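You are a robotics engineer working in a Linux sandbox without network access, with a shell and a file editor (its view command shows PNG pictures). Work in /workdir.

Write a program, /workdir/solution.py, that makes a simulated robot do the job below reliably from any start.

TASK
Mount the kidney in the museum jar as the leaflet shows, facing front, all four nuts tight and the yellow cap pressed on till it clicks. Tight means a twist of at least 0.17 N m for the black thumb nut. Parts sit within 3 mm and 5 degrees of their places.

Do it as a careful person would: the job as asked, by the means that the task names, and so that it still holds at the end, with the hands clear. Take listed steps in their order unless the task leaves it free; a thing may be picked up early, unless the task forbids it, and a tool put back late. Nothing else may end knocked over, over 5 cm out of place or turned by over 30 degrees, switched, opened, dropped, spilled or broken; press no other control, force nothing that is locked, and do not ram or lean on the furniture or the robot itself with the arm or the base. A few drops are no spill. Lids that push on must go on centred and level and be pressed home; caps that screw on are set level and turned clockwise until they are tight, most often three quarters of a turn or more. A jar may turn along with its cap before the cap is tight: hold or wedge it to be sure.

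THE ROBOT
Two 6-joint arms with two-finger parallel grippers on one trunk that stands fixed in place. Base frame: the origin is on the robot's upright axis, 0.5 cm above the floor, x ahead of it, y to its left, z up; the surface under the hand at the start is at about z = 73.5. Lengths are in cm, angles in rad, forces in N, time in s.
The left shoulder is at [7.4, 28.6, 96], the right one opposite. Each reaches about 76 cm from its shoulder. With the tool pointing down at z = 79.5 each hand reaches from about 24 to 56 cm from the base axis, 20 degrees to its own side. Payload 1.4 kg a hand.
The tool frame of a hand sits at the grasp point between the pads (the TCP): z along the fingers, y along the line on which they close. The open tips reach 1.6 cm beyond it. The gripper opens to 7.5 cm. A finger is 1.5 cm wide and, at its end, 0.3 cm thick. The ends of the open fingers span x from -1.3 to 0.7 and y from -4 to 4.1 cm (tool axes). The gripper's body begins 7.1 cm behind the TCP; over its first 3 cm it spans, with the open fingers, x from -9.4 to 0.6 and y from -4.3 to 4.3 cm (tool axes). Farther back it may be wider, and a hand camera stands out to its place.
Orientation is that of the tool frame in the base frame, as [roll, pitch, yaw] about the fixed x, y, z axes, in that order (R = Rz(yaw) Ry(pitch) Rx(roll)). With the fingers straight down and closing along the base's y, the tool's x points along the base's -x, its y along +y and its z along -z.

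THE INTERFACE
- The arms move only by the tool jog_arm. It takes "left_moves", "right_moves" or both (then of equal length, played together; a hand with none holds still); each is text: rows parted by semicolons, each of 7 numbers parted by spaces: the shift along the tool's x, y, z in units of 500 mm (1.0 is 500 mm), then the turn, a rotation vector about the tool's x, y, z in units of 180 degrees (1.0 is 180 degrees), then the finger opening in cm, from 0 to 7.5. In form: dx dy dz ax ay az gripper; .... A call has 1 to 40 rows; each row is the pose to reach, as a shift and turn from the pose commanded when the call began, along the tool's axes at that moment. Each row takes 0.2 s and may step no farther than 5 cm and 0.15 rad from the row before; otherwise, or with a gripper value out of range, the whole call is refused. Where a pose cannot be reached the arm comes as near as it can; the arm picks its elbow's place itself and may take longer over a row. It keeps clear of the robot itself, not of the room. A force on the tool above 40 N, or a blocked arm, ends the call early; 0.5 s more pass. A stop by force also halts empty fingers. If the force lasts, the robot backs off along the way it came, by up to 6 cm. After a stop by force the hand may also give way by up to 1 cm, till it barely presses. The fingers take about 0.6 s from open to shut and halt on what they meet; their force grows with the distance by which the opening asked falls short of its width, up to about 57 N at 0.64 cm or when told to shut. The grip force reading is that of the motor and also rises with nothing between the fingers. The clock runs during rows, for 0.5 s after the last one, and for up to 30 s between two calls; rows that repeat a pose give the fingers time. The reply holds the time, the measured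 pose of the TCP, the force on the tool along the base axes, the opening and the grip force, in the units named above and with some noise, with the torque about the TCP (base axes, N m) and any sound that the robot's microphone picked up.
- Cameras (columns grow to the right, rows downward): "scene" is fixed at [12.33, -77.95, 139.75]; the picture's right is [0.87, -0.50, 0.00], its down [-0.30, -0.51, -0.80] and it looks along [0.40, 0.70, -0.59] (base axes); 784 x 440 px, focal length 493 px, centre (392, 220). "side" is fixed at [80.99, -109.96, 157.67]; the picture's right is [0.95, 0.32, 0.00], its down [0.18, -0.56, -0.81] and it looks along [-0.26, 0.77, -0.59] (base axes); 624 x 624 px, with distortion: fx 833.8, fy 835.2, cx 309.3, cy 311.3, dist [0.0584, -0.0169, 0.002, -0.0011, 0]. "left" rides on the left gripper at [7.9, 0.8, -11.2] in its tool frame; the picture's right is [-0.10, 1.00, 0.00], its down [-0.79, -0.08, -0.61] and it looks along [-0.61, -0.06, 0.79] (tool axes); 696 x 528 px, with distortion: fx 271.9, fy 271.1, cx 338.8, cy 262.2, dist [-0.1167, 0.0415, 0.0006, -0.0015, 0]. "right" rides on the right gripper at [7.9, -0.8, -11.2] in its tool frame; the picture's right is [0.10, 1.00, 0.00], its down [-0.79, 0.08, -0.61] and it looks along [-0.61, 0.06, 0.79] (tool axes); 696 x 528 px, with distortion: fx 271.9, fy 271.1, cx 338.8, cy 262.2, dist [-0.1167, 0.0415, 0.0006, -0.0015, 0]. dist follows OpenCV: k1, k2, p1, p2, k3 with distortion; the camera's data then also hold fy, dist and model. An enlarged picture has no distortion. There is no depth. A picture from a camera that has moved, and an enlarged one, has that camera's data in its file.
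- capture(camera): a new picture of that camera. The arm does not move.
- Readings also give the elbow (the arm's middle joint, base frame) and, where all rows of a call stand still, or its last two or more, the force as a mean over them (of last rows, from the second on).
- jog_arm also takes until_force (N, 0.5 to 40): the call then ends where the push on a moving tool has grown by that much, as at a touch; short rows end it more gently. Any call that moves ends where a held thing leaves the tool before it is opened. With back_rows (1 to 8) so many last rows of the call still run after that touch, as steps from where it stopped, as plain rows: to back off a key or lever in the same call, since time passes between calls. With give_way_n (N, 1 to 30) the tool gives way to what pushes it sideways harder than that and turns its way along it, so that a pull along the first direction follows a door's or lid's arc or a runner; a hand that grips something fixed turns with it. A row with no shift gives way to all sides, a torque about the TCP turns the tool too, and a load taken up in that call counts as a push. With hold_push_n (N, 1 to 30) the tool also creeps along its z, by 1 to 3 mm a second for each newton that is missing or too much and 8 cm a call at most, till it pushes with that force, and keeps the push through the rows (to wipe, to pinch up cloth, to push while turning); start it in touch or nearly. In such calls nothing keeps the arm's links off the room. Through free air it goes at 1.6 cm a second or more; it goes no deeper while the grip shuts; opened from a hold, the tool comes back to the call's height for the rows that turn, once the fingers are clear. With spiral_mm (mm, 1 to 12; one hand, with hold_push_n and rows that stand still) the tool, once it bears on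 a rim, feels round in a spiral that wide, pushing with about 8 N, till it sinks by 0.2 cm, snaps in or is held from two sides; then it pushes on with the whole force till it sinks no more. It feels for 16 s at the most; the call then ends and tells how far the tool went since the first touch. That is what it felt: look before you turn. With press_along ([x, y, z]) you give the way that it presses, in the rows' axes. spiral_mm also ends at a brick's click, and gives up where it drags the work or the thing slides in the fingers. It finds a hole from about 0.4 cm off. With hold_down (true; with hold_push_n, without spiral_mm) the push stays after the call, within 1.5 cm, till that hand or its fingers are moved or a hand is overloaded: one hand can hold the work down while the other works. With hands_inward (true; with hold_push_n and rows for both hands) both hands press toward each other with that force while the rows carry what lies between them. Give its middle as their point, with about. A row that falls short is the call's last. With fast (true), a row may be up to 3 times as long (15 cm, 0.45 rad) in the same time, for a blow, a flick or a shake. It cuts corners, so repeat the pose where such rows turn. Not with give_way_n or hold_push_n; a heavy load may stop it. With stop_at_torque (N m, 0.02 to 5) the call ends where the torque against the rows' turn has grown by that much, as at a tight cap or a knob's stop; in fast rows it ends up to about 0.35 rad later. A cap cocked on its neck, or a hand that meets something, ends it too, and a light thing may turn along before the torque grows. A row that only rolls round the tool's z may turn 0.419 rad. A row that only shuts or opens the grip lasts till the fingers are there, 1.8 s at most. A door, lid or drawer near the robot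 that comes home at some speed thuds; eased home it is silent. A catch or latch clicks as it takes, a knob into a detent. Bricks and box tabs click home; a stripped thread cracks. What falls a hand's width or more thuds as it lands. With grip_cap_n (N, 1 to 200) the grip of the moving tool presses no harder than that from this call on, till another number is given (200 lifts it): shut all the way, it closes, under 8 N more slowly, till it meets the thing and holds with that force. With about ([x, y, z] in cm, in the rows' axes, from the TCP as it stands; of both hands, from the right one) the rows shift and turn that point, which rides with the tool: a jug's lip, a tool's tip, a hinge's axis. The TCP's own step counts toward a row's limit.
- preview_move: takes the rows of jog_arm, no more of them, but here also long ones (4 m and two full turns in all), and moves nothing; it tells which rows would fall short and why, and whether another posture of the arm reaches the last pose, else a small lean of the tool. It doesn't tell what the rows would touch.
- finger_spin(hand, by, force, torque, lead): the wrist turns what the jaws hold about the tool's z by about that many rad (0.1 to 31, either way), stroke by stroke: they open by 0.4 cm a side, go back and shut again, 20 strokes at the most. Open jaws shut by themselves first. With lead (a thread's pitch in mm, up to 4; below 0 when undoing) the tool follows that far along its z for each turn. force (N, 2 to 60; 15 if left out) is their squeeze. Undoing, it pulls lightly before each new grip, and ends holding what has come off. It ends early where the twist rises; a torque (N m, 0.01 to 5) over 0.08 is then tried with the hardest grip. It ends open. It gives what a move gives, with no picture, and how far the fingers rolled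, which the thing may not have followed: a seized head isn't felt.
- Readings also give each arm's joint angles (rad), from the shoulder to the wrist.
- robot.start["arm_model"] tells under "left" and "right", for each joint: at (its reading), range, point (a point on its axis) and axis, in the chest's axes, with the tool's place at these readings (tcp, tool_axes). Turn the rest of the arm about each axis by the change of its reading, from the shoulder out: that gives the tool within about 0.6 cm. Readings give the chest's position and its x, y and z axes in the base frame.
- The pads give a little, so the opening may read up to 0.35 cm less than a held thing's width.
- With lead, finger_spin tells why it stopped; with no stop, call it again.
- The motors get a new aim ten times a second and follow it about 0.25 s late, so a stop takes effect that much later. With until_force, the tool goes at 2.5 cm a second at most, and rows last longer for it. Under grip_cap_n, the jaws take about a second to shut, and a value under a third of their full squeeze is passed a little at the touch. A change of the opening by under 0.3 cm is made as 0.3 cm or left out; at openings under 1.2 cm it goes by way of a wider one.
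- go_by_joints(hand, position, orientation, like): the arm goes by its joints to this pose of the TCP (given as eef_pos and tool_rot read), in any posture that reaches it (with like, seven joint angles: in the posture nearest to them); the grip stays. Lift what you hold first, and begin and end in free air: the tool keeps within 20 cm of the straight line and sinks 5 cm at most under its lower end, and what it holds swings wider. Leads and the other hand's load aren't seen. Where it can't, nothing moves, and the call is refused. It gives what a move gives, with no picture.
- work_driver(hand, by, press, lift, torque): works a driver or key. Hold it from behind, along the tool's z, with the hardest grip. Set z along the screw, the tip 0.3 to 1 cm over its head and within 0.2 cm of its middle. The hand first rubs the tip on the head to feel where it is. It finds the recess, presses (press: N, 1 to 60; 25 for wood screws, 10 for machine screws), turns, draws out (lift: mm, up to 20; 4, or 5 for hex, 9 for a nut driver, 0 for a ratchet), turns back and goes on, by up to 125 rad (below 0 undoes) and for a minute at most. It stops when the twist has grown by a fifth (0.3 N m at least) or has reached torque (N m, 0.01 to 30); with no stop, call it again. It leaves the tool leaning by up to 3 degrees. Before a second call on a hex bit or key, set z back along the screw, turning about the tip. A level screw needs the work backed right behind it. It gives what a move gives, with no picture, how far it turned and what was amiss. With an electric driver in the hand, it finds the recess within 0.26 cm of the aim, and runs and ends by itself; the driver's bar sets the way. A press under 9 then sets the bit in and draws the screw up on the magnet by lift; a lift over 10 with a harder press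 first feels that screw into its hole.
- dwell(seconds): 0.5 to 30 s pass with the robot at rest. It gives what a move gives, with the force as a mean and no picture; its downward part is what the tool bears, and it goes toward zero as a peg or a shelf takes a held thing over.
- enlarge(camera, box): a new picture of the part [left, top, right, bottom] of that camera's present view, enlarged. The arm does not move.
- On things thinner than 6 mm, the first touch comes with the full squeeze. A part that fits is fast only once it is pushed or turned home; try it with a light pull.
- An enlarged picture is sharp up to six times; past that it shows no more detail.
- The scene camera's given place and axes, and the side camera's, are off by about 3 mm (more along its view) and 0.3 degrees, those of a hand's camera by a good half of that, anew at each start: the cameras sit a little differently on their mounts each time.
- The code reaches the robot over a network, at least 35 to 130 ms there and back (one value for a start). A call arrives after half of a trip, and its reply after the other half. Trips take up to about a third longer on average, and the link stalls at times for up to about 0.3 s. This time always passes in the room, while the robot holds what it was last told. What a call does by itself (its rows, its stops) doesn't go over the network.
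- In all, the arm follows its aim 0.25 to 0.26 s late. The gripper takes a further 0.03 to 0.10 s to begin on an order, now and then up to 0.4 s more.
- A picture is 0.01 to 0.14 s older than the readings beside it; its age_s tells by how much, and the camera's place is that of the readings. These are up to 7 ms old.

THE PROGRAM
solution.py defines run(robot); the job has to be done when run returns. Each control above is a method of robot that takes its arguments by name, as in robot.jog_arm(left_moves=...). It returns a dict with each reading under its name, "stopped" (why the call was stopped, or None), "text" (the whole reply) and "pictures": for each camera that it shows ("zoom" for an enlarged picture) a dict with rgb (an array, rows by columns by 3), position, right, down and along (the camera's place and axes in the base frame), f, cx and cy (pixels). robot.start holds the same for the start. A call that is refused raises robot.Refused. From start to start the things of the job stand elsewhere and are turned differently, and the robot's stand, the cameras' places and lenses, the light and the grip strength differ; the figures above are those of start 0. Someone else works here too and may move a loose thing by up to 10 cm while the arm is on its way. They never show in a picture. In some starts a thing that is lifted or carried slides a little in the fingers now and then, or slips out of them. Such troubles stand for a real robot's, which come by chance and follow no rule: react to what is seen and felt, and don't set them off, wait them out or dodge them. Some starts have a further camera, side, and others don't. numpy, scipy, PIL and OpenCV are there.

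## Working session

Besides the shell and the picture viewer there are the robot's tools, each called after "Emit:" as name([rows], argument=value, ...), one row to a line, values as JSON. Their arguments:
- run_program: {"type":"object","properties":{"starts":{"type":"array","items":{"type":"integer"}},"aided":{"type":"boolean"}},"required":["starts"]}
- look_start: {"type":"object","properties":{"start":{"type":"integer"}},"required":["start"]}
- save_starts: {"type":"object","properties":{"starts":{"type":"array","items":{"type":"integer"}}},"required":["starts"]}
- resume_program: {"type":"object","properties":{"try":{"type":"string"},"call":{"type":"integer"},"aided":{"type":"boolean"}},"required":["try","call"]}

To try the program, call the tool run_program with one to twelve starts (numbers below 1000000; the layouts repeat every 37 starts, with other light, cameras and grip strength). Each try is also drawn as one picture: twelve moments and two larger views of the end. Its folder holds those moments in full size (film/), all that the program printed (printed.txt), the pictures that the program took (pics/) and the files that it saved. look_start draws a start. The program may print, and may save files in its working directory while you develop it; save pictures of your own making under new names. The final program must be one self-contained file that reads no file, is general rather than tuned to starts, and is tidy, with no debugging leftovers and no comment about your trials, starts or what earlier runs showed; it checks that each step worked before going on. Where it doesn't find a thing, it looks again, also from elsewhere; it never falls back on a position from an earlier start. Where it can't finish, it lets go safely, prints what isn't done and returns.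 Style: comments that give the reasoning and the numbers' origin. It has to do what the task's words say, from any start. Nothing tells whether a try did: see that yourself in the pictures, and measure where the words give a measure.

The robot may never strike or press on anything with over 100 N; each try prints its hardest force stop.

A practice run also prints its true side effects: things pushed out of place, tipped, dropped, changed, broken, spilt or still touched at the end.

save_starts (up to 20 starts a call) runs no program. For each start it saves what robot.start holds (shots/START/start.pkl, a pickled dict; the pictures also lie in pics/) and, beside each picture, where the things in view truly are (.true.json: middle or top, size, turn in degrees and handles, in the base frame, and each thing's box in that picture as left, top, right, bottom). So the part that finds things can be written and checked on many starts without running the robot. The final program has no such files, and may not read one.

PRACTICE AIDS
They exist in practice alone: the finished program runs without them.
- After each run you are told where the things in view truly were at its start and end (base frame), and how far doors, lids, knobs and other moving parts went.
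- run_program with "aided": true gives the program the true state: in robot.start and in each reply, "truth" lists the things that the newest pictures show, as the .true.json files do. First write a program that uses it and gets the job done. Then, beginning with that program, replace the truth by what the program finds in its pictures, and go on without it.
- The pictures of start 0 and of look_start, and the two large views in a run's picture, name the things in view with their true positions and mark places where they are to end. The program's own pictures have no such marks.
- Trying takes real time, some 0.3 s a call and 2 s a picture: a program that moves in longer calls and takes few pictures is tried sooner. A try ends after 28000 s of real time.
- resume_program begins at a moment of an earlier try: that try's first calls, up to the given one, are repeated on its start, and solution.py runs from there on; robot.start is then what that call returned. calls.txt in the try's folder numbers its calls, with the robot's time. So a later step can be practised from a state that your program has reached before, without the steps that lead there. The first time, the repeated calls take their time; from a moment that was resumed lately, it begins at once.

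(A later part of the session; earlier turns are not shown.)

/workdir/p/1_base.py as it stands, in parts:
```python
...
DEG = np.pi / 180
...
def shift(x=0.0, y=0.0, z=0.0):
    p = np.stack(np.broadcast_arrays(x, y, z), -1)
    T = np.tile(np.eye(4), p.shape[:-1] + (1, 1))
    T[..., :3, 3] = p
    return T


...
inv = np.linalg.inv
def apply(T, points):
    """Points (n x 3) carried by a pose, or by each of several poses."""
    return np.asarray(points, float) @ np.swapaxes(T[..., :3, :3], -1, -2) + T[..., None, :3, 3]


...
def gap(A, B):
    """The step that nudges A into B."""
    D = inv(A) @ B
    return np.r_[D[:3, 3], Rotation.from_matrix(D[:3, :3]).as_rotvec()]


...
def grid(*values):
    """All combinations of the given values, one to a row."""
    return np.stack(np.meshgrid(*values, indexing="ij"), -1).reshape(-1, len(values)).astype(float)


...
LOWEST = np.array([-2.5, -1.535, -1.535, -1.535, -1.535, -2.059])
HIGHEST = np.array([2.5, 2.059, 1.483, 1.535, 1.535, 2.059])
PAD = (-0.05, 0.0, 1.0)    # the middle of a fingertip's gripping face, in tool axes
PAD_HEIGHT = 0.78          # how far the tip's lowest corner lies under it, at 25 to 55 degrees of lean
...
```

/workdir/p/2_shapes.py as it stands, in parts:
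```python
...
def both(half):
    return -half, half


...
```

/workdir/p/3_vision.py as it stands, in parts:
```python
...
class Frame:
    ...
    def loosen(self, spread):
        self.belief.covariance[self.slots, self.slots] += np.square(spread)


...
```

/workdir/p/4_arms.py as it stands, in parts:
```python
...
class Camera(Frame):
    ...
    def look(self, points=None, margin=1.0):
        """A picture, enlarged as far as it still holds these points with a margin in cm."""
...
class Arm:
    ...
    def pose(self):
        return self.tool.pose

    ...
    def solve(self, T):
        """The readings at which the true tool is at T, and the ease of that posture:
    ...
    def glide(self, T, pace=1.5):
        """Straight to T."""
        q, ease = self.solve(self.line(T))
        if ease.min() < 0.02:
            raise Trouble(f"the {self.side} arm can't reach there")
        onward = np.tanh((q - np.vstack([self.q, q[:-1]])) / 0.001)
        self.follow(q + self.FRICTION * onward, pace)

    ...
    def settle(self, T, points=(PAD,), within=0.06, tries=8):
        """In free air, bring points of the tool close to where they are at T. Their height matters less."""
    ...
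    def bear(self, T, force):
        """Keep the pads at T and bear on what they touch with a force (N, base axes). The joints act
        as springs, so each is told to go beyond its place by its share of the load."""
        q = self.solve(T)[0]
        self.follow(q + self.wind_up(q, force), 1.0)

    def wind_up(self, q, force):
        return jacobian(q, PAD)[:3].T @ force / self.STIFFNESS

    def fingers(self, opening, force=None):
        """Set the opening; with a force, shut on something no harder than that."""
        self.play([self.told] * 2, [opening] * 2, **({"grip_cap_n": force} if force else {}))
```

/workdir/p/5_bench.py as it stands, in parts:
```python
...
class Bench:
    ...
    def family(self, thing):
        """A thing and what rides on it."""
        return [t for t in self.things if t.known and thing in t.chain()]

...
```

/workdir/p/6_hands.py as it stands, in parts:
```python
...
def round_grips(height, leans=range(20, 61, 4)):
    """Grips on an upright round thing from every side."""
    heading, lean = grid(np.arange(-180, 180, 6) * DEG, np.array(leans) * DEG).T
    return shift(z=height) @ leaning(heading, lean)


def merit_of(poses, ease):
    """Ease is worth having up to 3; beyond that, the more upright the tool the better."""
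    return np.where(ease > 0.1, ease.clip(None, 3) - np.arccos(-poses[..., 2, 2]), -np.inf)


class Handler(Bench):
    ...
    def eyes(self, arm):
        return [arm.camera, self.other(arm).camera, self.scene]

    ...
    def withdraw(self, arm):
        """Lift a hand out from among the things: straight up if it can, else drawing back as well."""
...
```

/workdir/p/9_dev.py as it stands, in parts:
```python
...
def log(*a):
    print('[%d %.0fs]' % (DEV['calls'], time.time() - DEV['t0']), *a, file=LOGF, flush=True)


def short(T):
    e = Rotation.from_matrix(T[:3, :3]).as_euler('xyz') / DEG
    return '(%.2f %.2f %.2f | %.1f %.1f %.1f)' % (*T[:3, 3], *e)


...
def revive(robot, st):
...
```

View /workdir/v/m.jpg

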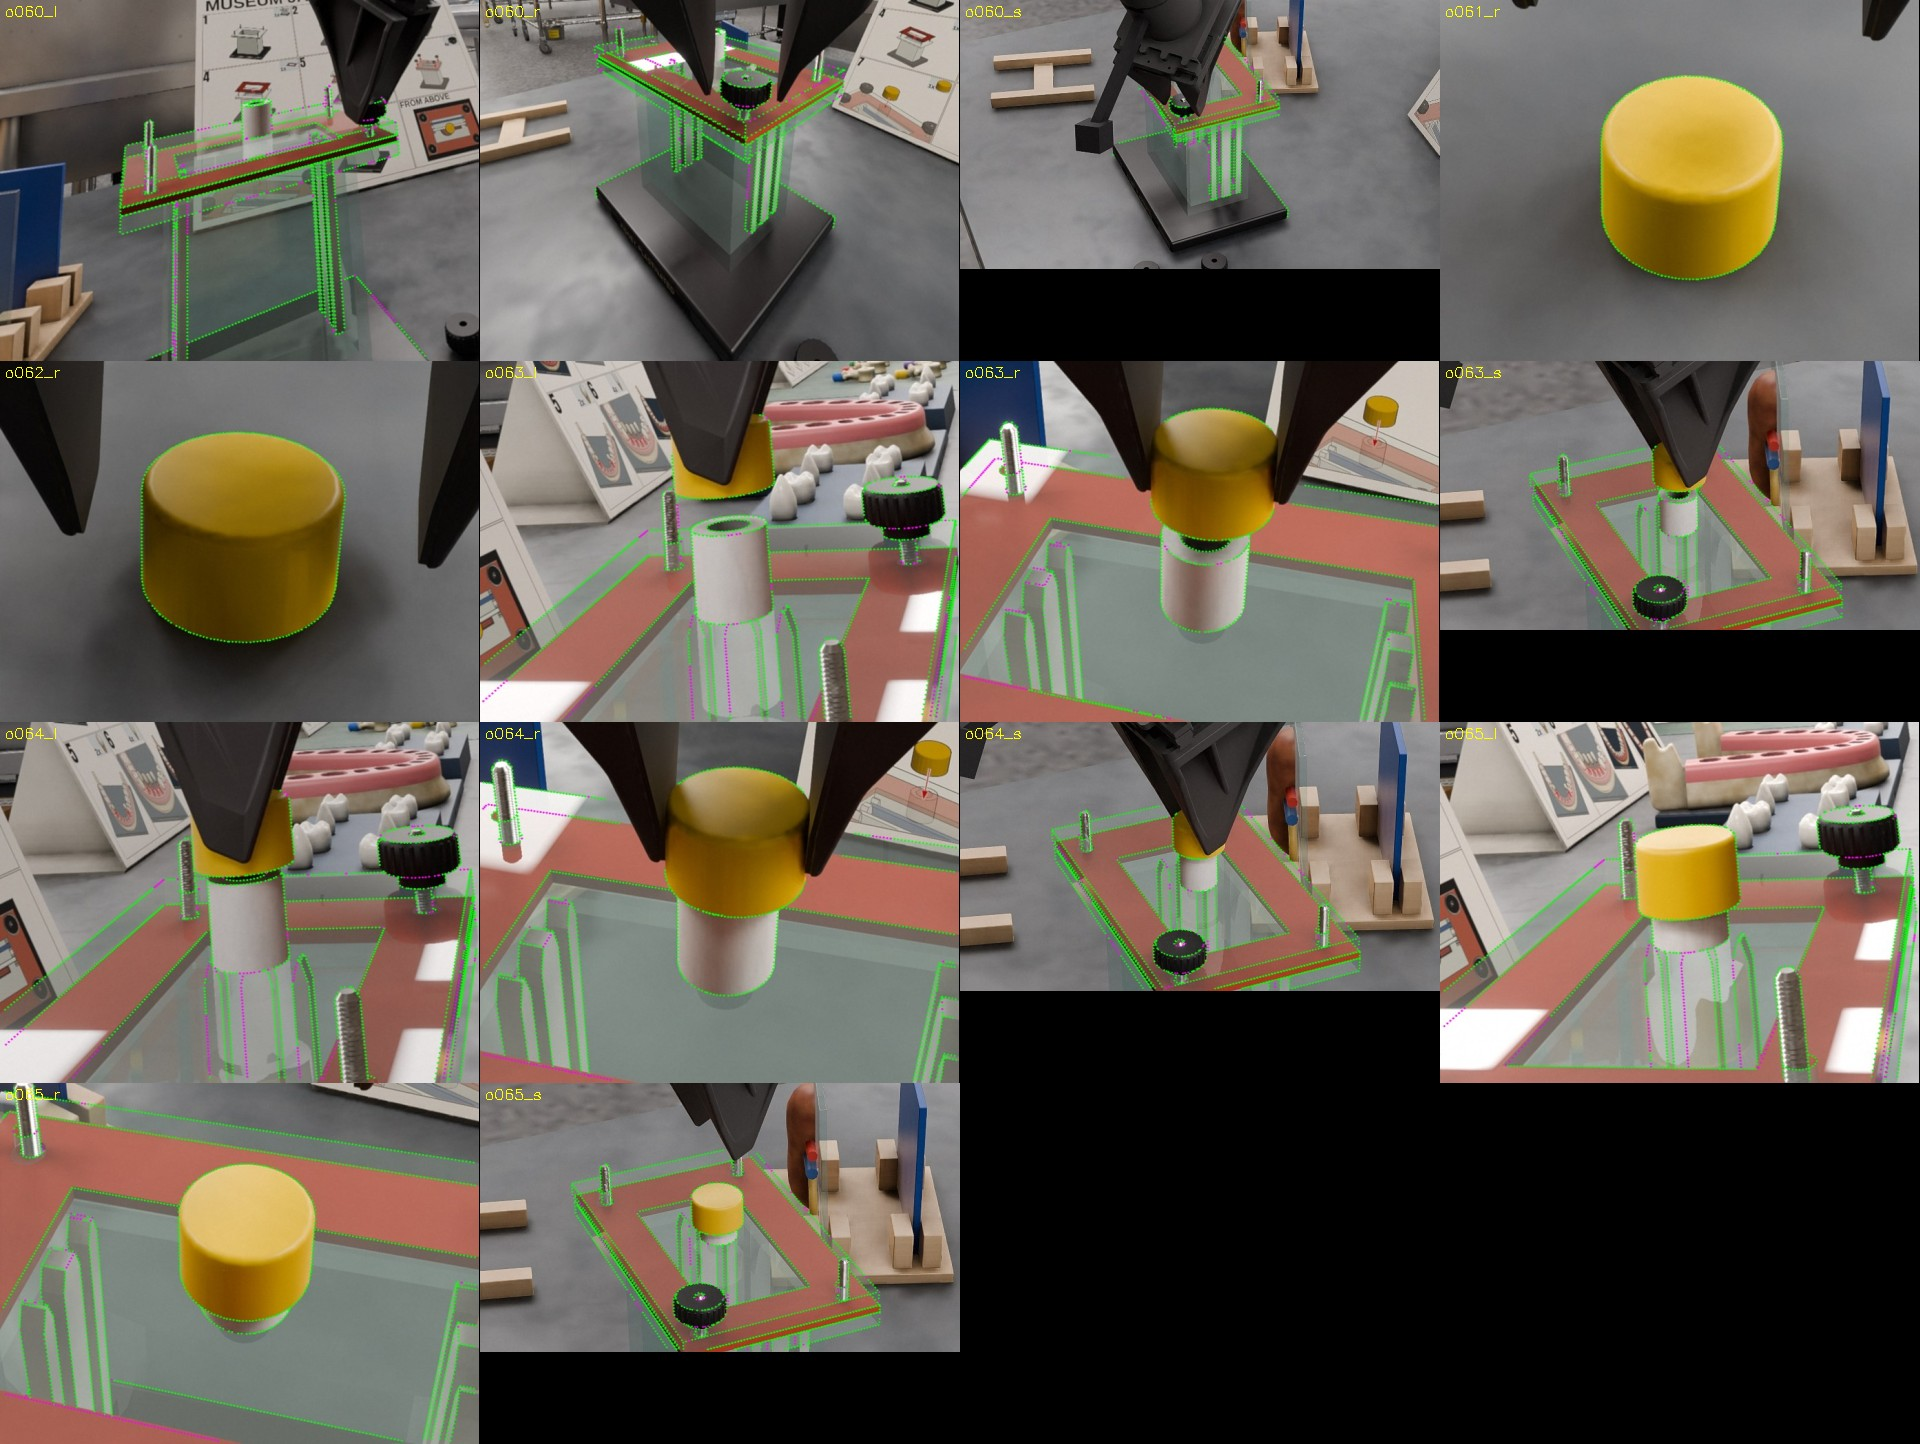

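```bash
cd /workdir && cat > t4.py <<'E'
def run(robot):
    b = revive(robot,'/workdir/runs/024_start0/cp_placed.pkl'); a=b.right; cap=b.cap
    G=cap.pose@round_grips(1.6+PAD_HEIGHT)
    q,e=a.solve(G); F=np.array([0,0,-1.])
    e=np.minimum(e,[10*min((HIGHEST-p).min(),(p-LOWEST).min()) for p in (x+a.wind_up(x,30*F) for x in q)])
    T=G[merit_of(G,e).argmax()]; log(short(T),a.solve(T),a.wind_up(a.solve(T)[0],30*F))
    a.fingers(0,20); a.glide(shift(z=1.5)@a.pose) ; a.glide(shift(z=1)@T); a.settle(shift(z=.3)@T)
    def see(): cap.loosen([0,0,.1,0.01,.01,0]); b.look(b.eyes(a)[:2],b.family(b.jar),apply(cap.pose,grid(both(2.5),both(2.5),(-1,3)))); log('cap',short(cap.value))
    see()
    for f in (1,3,6,9,12,15,18,21,24,27):
        a.bear(T,f*F); log(f,apply(inv(cap.pose)@a.pose,[PAD]),a.force,a.torque,gap(T,a.pose)[3:]/DEG)
        if f%6==0: see()
        if 'click' in b.heard: break
    see()
    for f in (10,5,0): a.bear(T,f*F)
    b.withdraw(a); see()
E
./mk t4.py
```

```text
(no output)
```

Emit:
resume_program(try="024_start0", call=546)

```text
start 0: the program ran to its end; ended at 758 s after 41 calls; force stops 0; side effects: none; picture: runs/025_start0/film.png
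truly, at the start (base frame, cm): blue backing plate middle [73.2, 9.0, 79.9], turned -118.0 degrees; kidney mount middle [67.0, 12.3, 79.9], turned -118.0 degrees; red fibre gasket middle [43.6, 21.0, 75.1], turned -111.0 degrees; clear jar lid middle [54.9, -39.5, 74.9], turned 77.0 degrees; black thumb nut middle [39.3, -16.7, 74.2], turned 158.0 degrees; black thumb nut middle [35.1, -21.5, 74.2], turned 26.0 degrees; black thumb nut middle [45.5, -19.0, 74.2], turned -27.0 degrees; black thumb nut middle [44.5, -24.4, 74.2], turned 146.0 degrees; yellow filler cap middle [35.7, -38.6, 74.3], turned -18.0 degrees; museum jar middle [50.3, -6.7, 81.8], turned -96.0 degrees; gasket rest middle [43.6, 21.0, 74.2], turned -111.0 degrees
truly, at the end (base frame, cm): blue backing plate middle [73.2, 9.0, 79.9], turned -118.0 degrees; kidney mount middle [67.0, 12.3, 79.9], turned -118.0 degrees; red fibre gasket middle [50.3, -6.7, 87.7], turned 84.0 degrees; clear jar lid middle [50.2, -6.7, 89.3], turned 84.0 degrees; black thumb nut middle [39.3, -16.7, 74.2], turned 158.0 degrees; black thumb nut middle [45.7, -13.1, 89.4], turned -9.0 degrees; black thumb nut middle [45.5, -19.0, 74.2], turned -27.0 degrees; black thumb nut middle [44.5, -24.4, 74.2], turned 146.0 degrees; yellow filler cap middle [50.2, -6.7, 90.2], turned -12.0 degrees; museum jar middle [50.3, -6.7, 81.8], turned -96.0 degrees; gasket rest middle [43.6, 21.0, 74.2], turned -111.0 degrees; plate holder middle [70.1, 10.7, 75.2], turned -118.0 degrees; leaflet middle [82.7, -30.7, 86.8], turned -103.0 degrees
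```

```bash
cd /workdir && cut -c1-200 runs/025_start0/log.txt | tail -50; cat runs/025_start0/printed.txt | tail -5;  ./m 025 4 480 'o0*_l'
```

```text
[546 55s] (50.09 -7.20 93.13 | -179.7 19.8 -126.0) (array([ 0.46,  0.78, -0.64,  1.11,  0.17, -0.38]), np.float64(3.025636719421854)) [ 0.    0.18  0.11  0.13 -0.04 -0.  ]
[555 66s] o066 1.3s r:0.64/0.65/0.80/0.98/- l:0.73/0.66/0.85/0.97/0.82 jar (50.43 -6.96 0.00 | -0.0 0.0 -96.1) d0.01; gasket (-0.00 0.00 14.00 | 0.0 0.0 179.9) d0.00; lid (-0.04 -0.08 14.40 | 0.0 -0.0
[555 66s] cap (-0.06 -0.11 16.04 | 0.3 0.1 -84.0)
[556 68s] 1 [[0.03 0.2  2.38]] [4.9 2.5 2.7] [-0.02  0.07 -0.02] [0.02 0.26 0.03]
[557 70s] 3 [[0.14 0.14 2.23]] [5.3 2.3 4. ] [-0.04  0.02  0.02] [-0.14  0.72  0.08]
[558 73s] 6 [[0.15 0.25 2.1 ]] [-7.5 -2.9  2.4] [ 0.1  -0.03 -0.02] [-0.01  0.71  0.01]
[561 79s] o067 1.8s r:0.57/0.70/0.76/0.98/- l:0.75/0.64/0.83/0.96/0.81 jar (50.43 -6.95 0.00 | -0.0 0.0 -96.1) d0.01; gasket (-0.01 0.00 14.00 | -0.0 0.0 179.9) d0.00; lid (-0.04 -0.08 14.40 | 0.0 -0.
[561 79s] cap (-0.06 -0.11 16.03 | -0.4 0.4 -84.0)
[562 86s] 9 [[0.16 0.22 2.12]] [-3.3 -0.9  6.3] [ 0.03 -0.03 -0.01] [-0.02  0.82 -0.06]
[563 89s] 12 [[0.17 0.24 2.05]] [ 1.3  1.5 12. ] [-0.06  0.01 -0.03] [-0.11  1.   -0.02]
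[566 95s] o068 1.4s r:0.64/0.71/0.78/0.97/- l:0.72/0.66/0.82/0.86/0.81 jar (50.43 -6.94 0.00 | -0.0 0.0 -96.1) d0.01; gasket (-0.01 0.01 14.00 | -0.0 0.0 179.9) d0.00; lid (-0.04 -0.08 14.40 | 0.0 -0.
[566 95s] cap (-0.06 -0.11 16.02 | -2.3 1.0 -84.0)
[567 102s] 15 [[0.18 0.1  2.08]] [ 5.4  3.5 15.4] [-0.07  0.06 -0.04] [-0.29  0.99 -0.06]
[568 105s]   < jog_arm None ['heard: snap']
[568 105s] 18 [[0.2  0.15 1.93]] [-0.2  1.9 14.9] [-0.05  0.02  0.02] [-0.08  1.13  0.05]
[571 111s] o069 1.4s r:0.57/0.79/0.76/0.97/- l:0.75/0.69/0.83/0.95/0.82 jar (50.42 -6.92 0.00 | -0.0 0.0 -96.0) d0.02; gasket (-0.01 0.01 14.00 | -0.0 0.0 179.8) d0.00; lid (-0.04 -0.08 14.40 | 0.0 -0
[571 111s] cap (-0.06 -0.10 15.92 | -1.1 0.5 -84.0)
[572 117s] 21 [[0.22 0.19 2.07]] [-1.7 -0.7 18.5] [-0.02  0.05 -0.03] [-0.2   1.25 -0.01]
[573 120s] 24 [[0.27 0.21 1.98]] [-2.6 -0.6 21.1] [-0.04 -0.1  -0.02] [-0.41  1.28  0.06]
[576 126s] o070 1.3s r:0.66/0.80/0.77/0.98/- l:0.73/0.69/0.83/0.96/0.84 jar (50.41 -6.91 0.00 | -0.0 0.0 -96.0) d0.02; gasket (-0.01 0.01 14.00 | -0.0 0.0 179.8) d0.00; lid (-0.04 -0.08 14.40 | 0.0 -0
[576 126s] cap (-0.06 -0.10 15.92 | -1.0 0.6 -84.0)
[577 132s] 27 [[0.24 0.15 2.03]] [-0.7  0.4 25.1] [-0.06 -0.02  0.08] [-0.12  1.21 -0.03]
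[580 139s] o071 1.5s r:0.63/0.79/0.76/0.97/- l:0.73/0.69/0.82/0.96/0.84 jar (50.39 -6.90 0.00 | -0.0 0.0 -96.0) d0.03; gasket (-0.01 0.01 14.00 | -0.0 0.0 179.8) d0.00; lid (-0.04 -0.08 14.40 | 0.0 -0
[580 139s] cap (-0.06 -0.10 15.92 | -1.0 0.7 -84.0)
[587 159s] o072 0.9s r:0.68/0.83/0.79/0.98/- l:0.73/0.72/0.85/0.97/0.84 jar (50.40 -6.89 0.00 | -0.0 0.0 -96.0) d0.01; gasket (-0.01 0.01 14.00 | -0.0 0.0 179.8) d0.00; lid (-0.04 -0.08 14.40 | 0.0 0.
[587 159s] cap (-0.06 -0.10 15.93 | -0.0 -0.2 -84.0)
```

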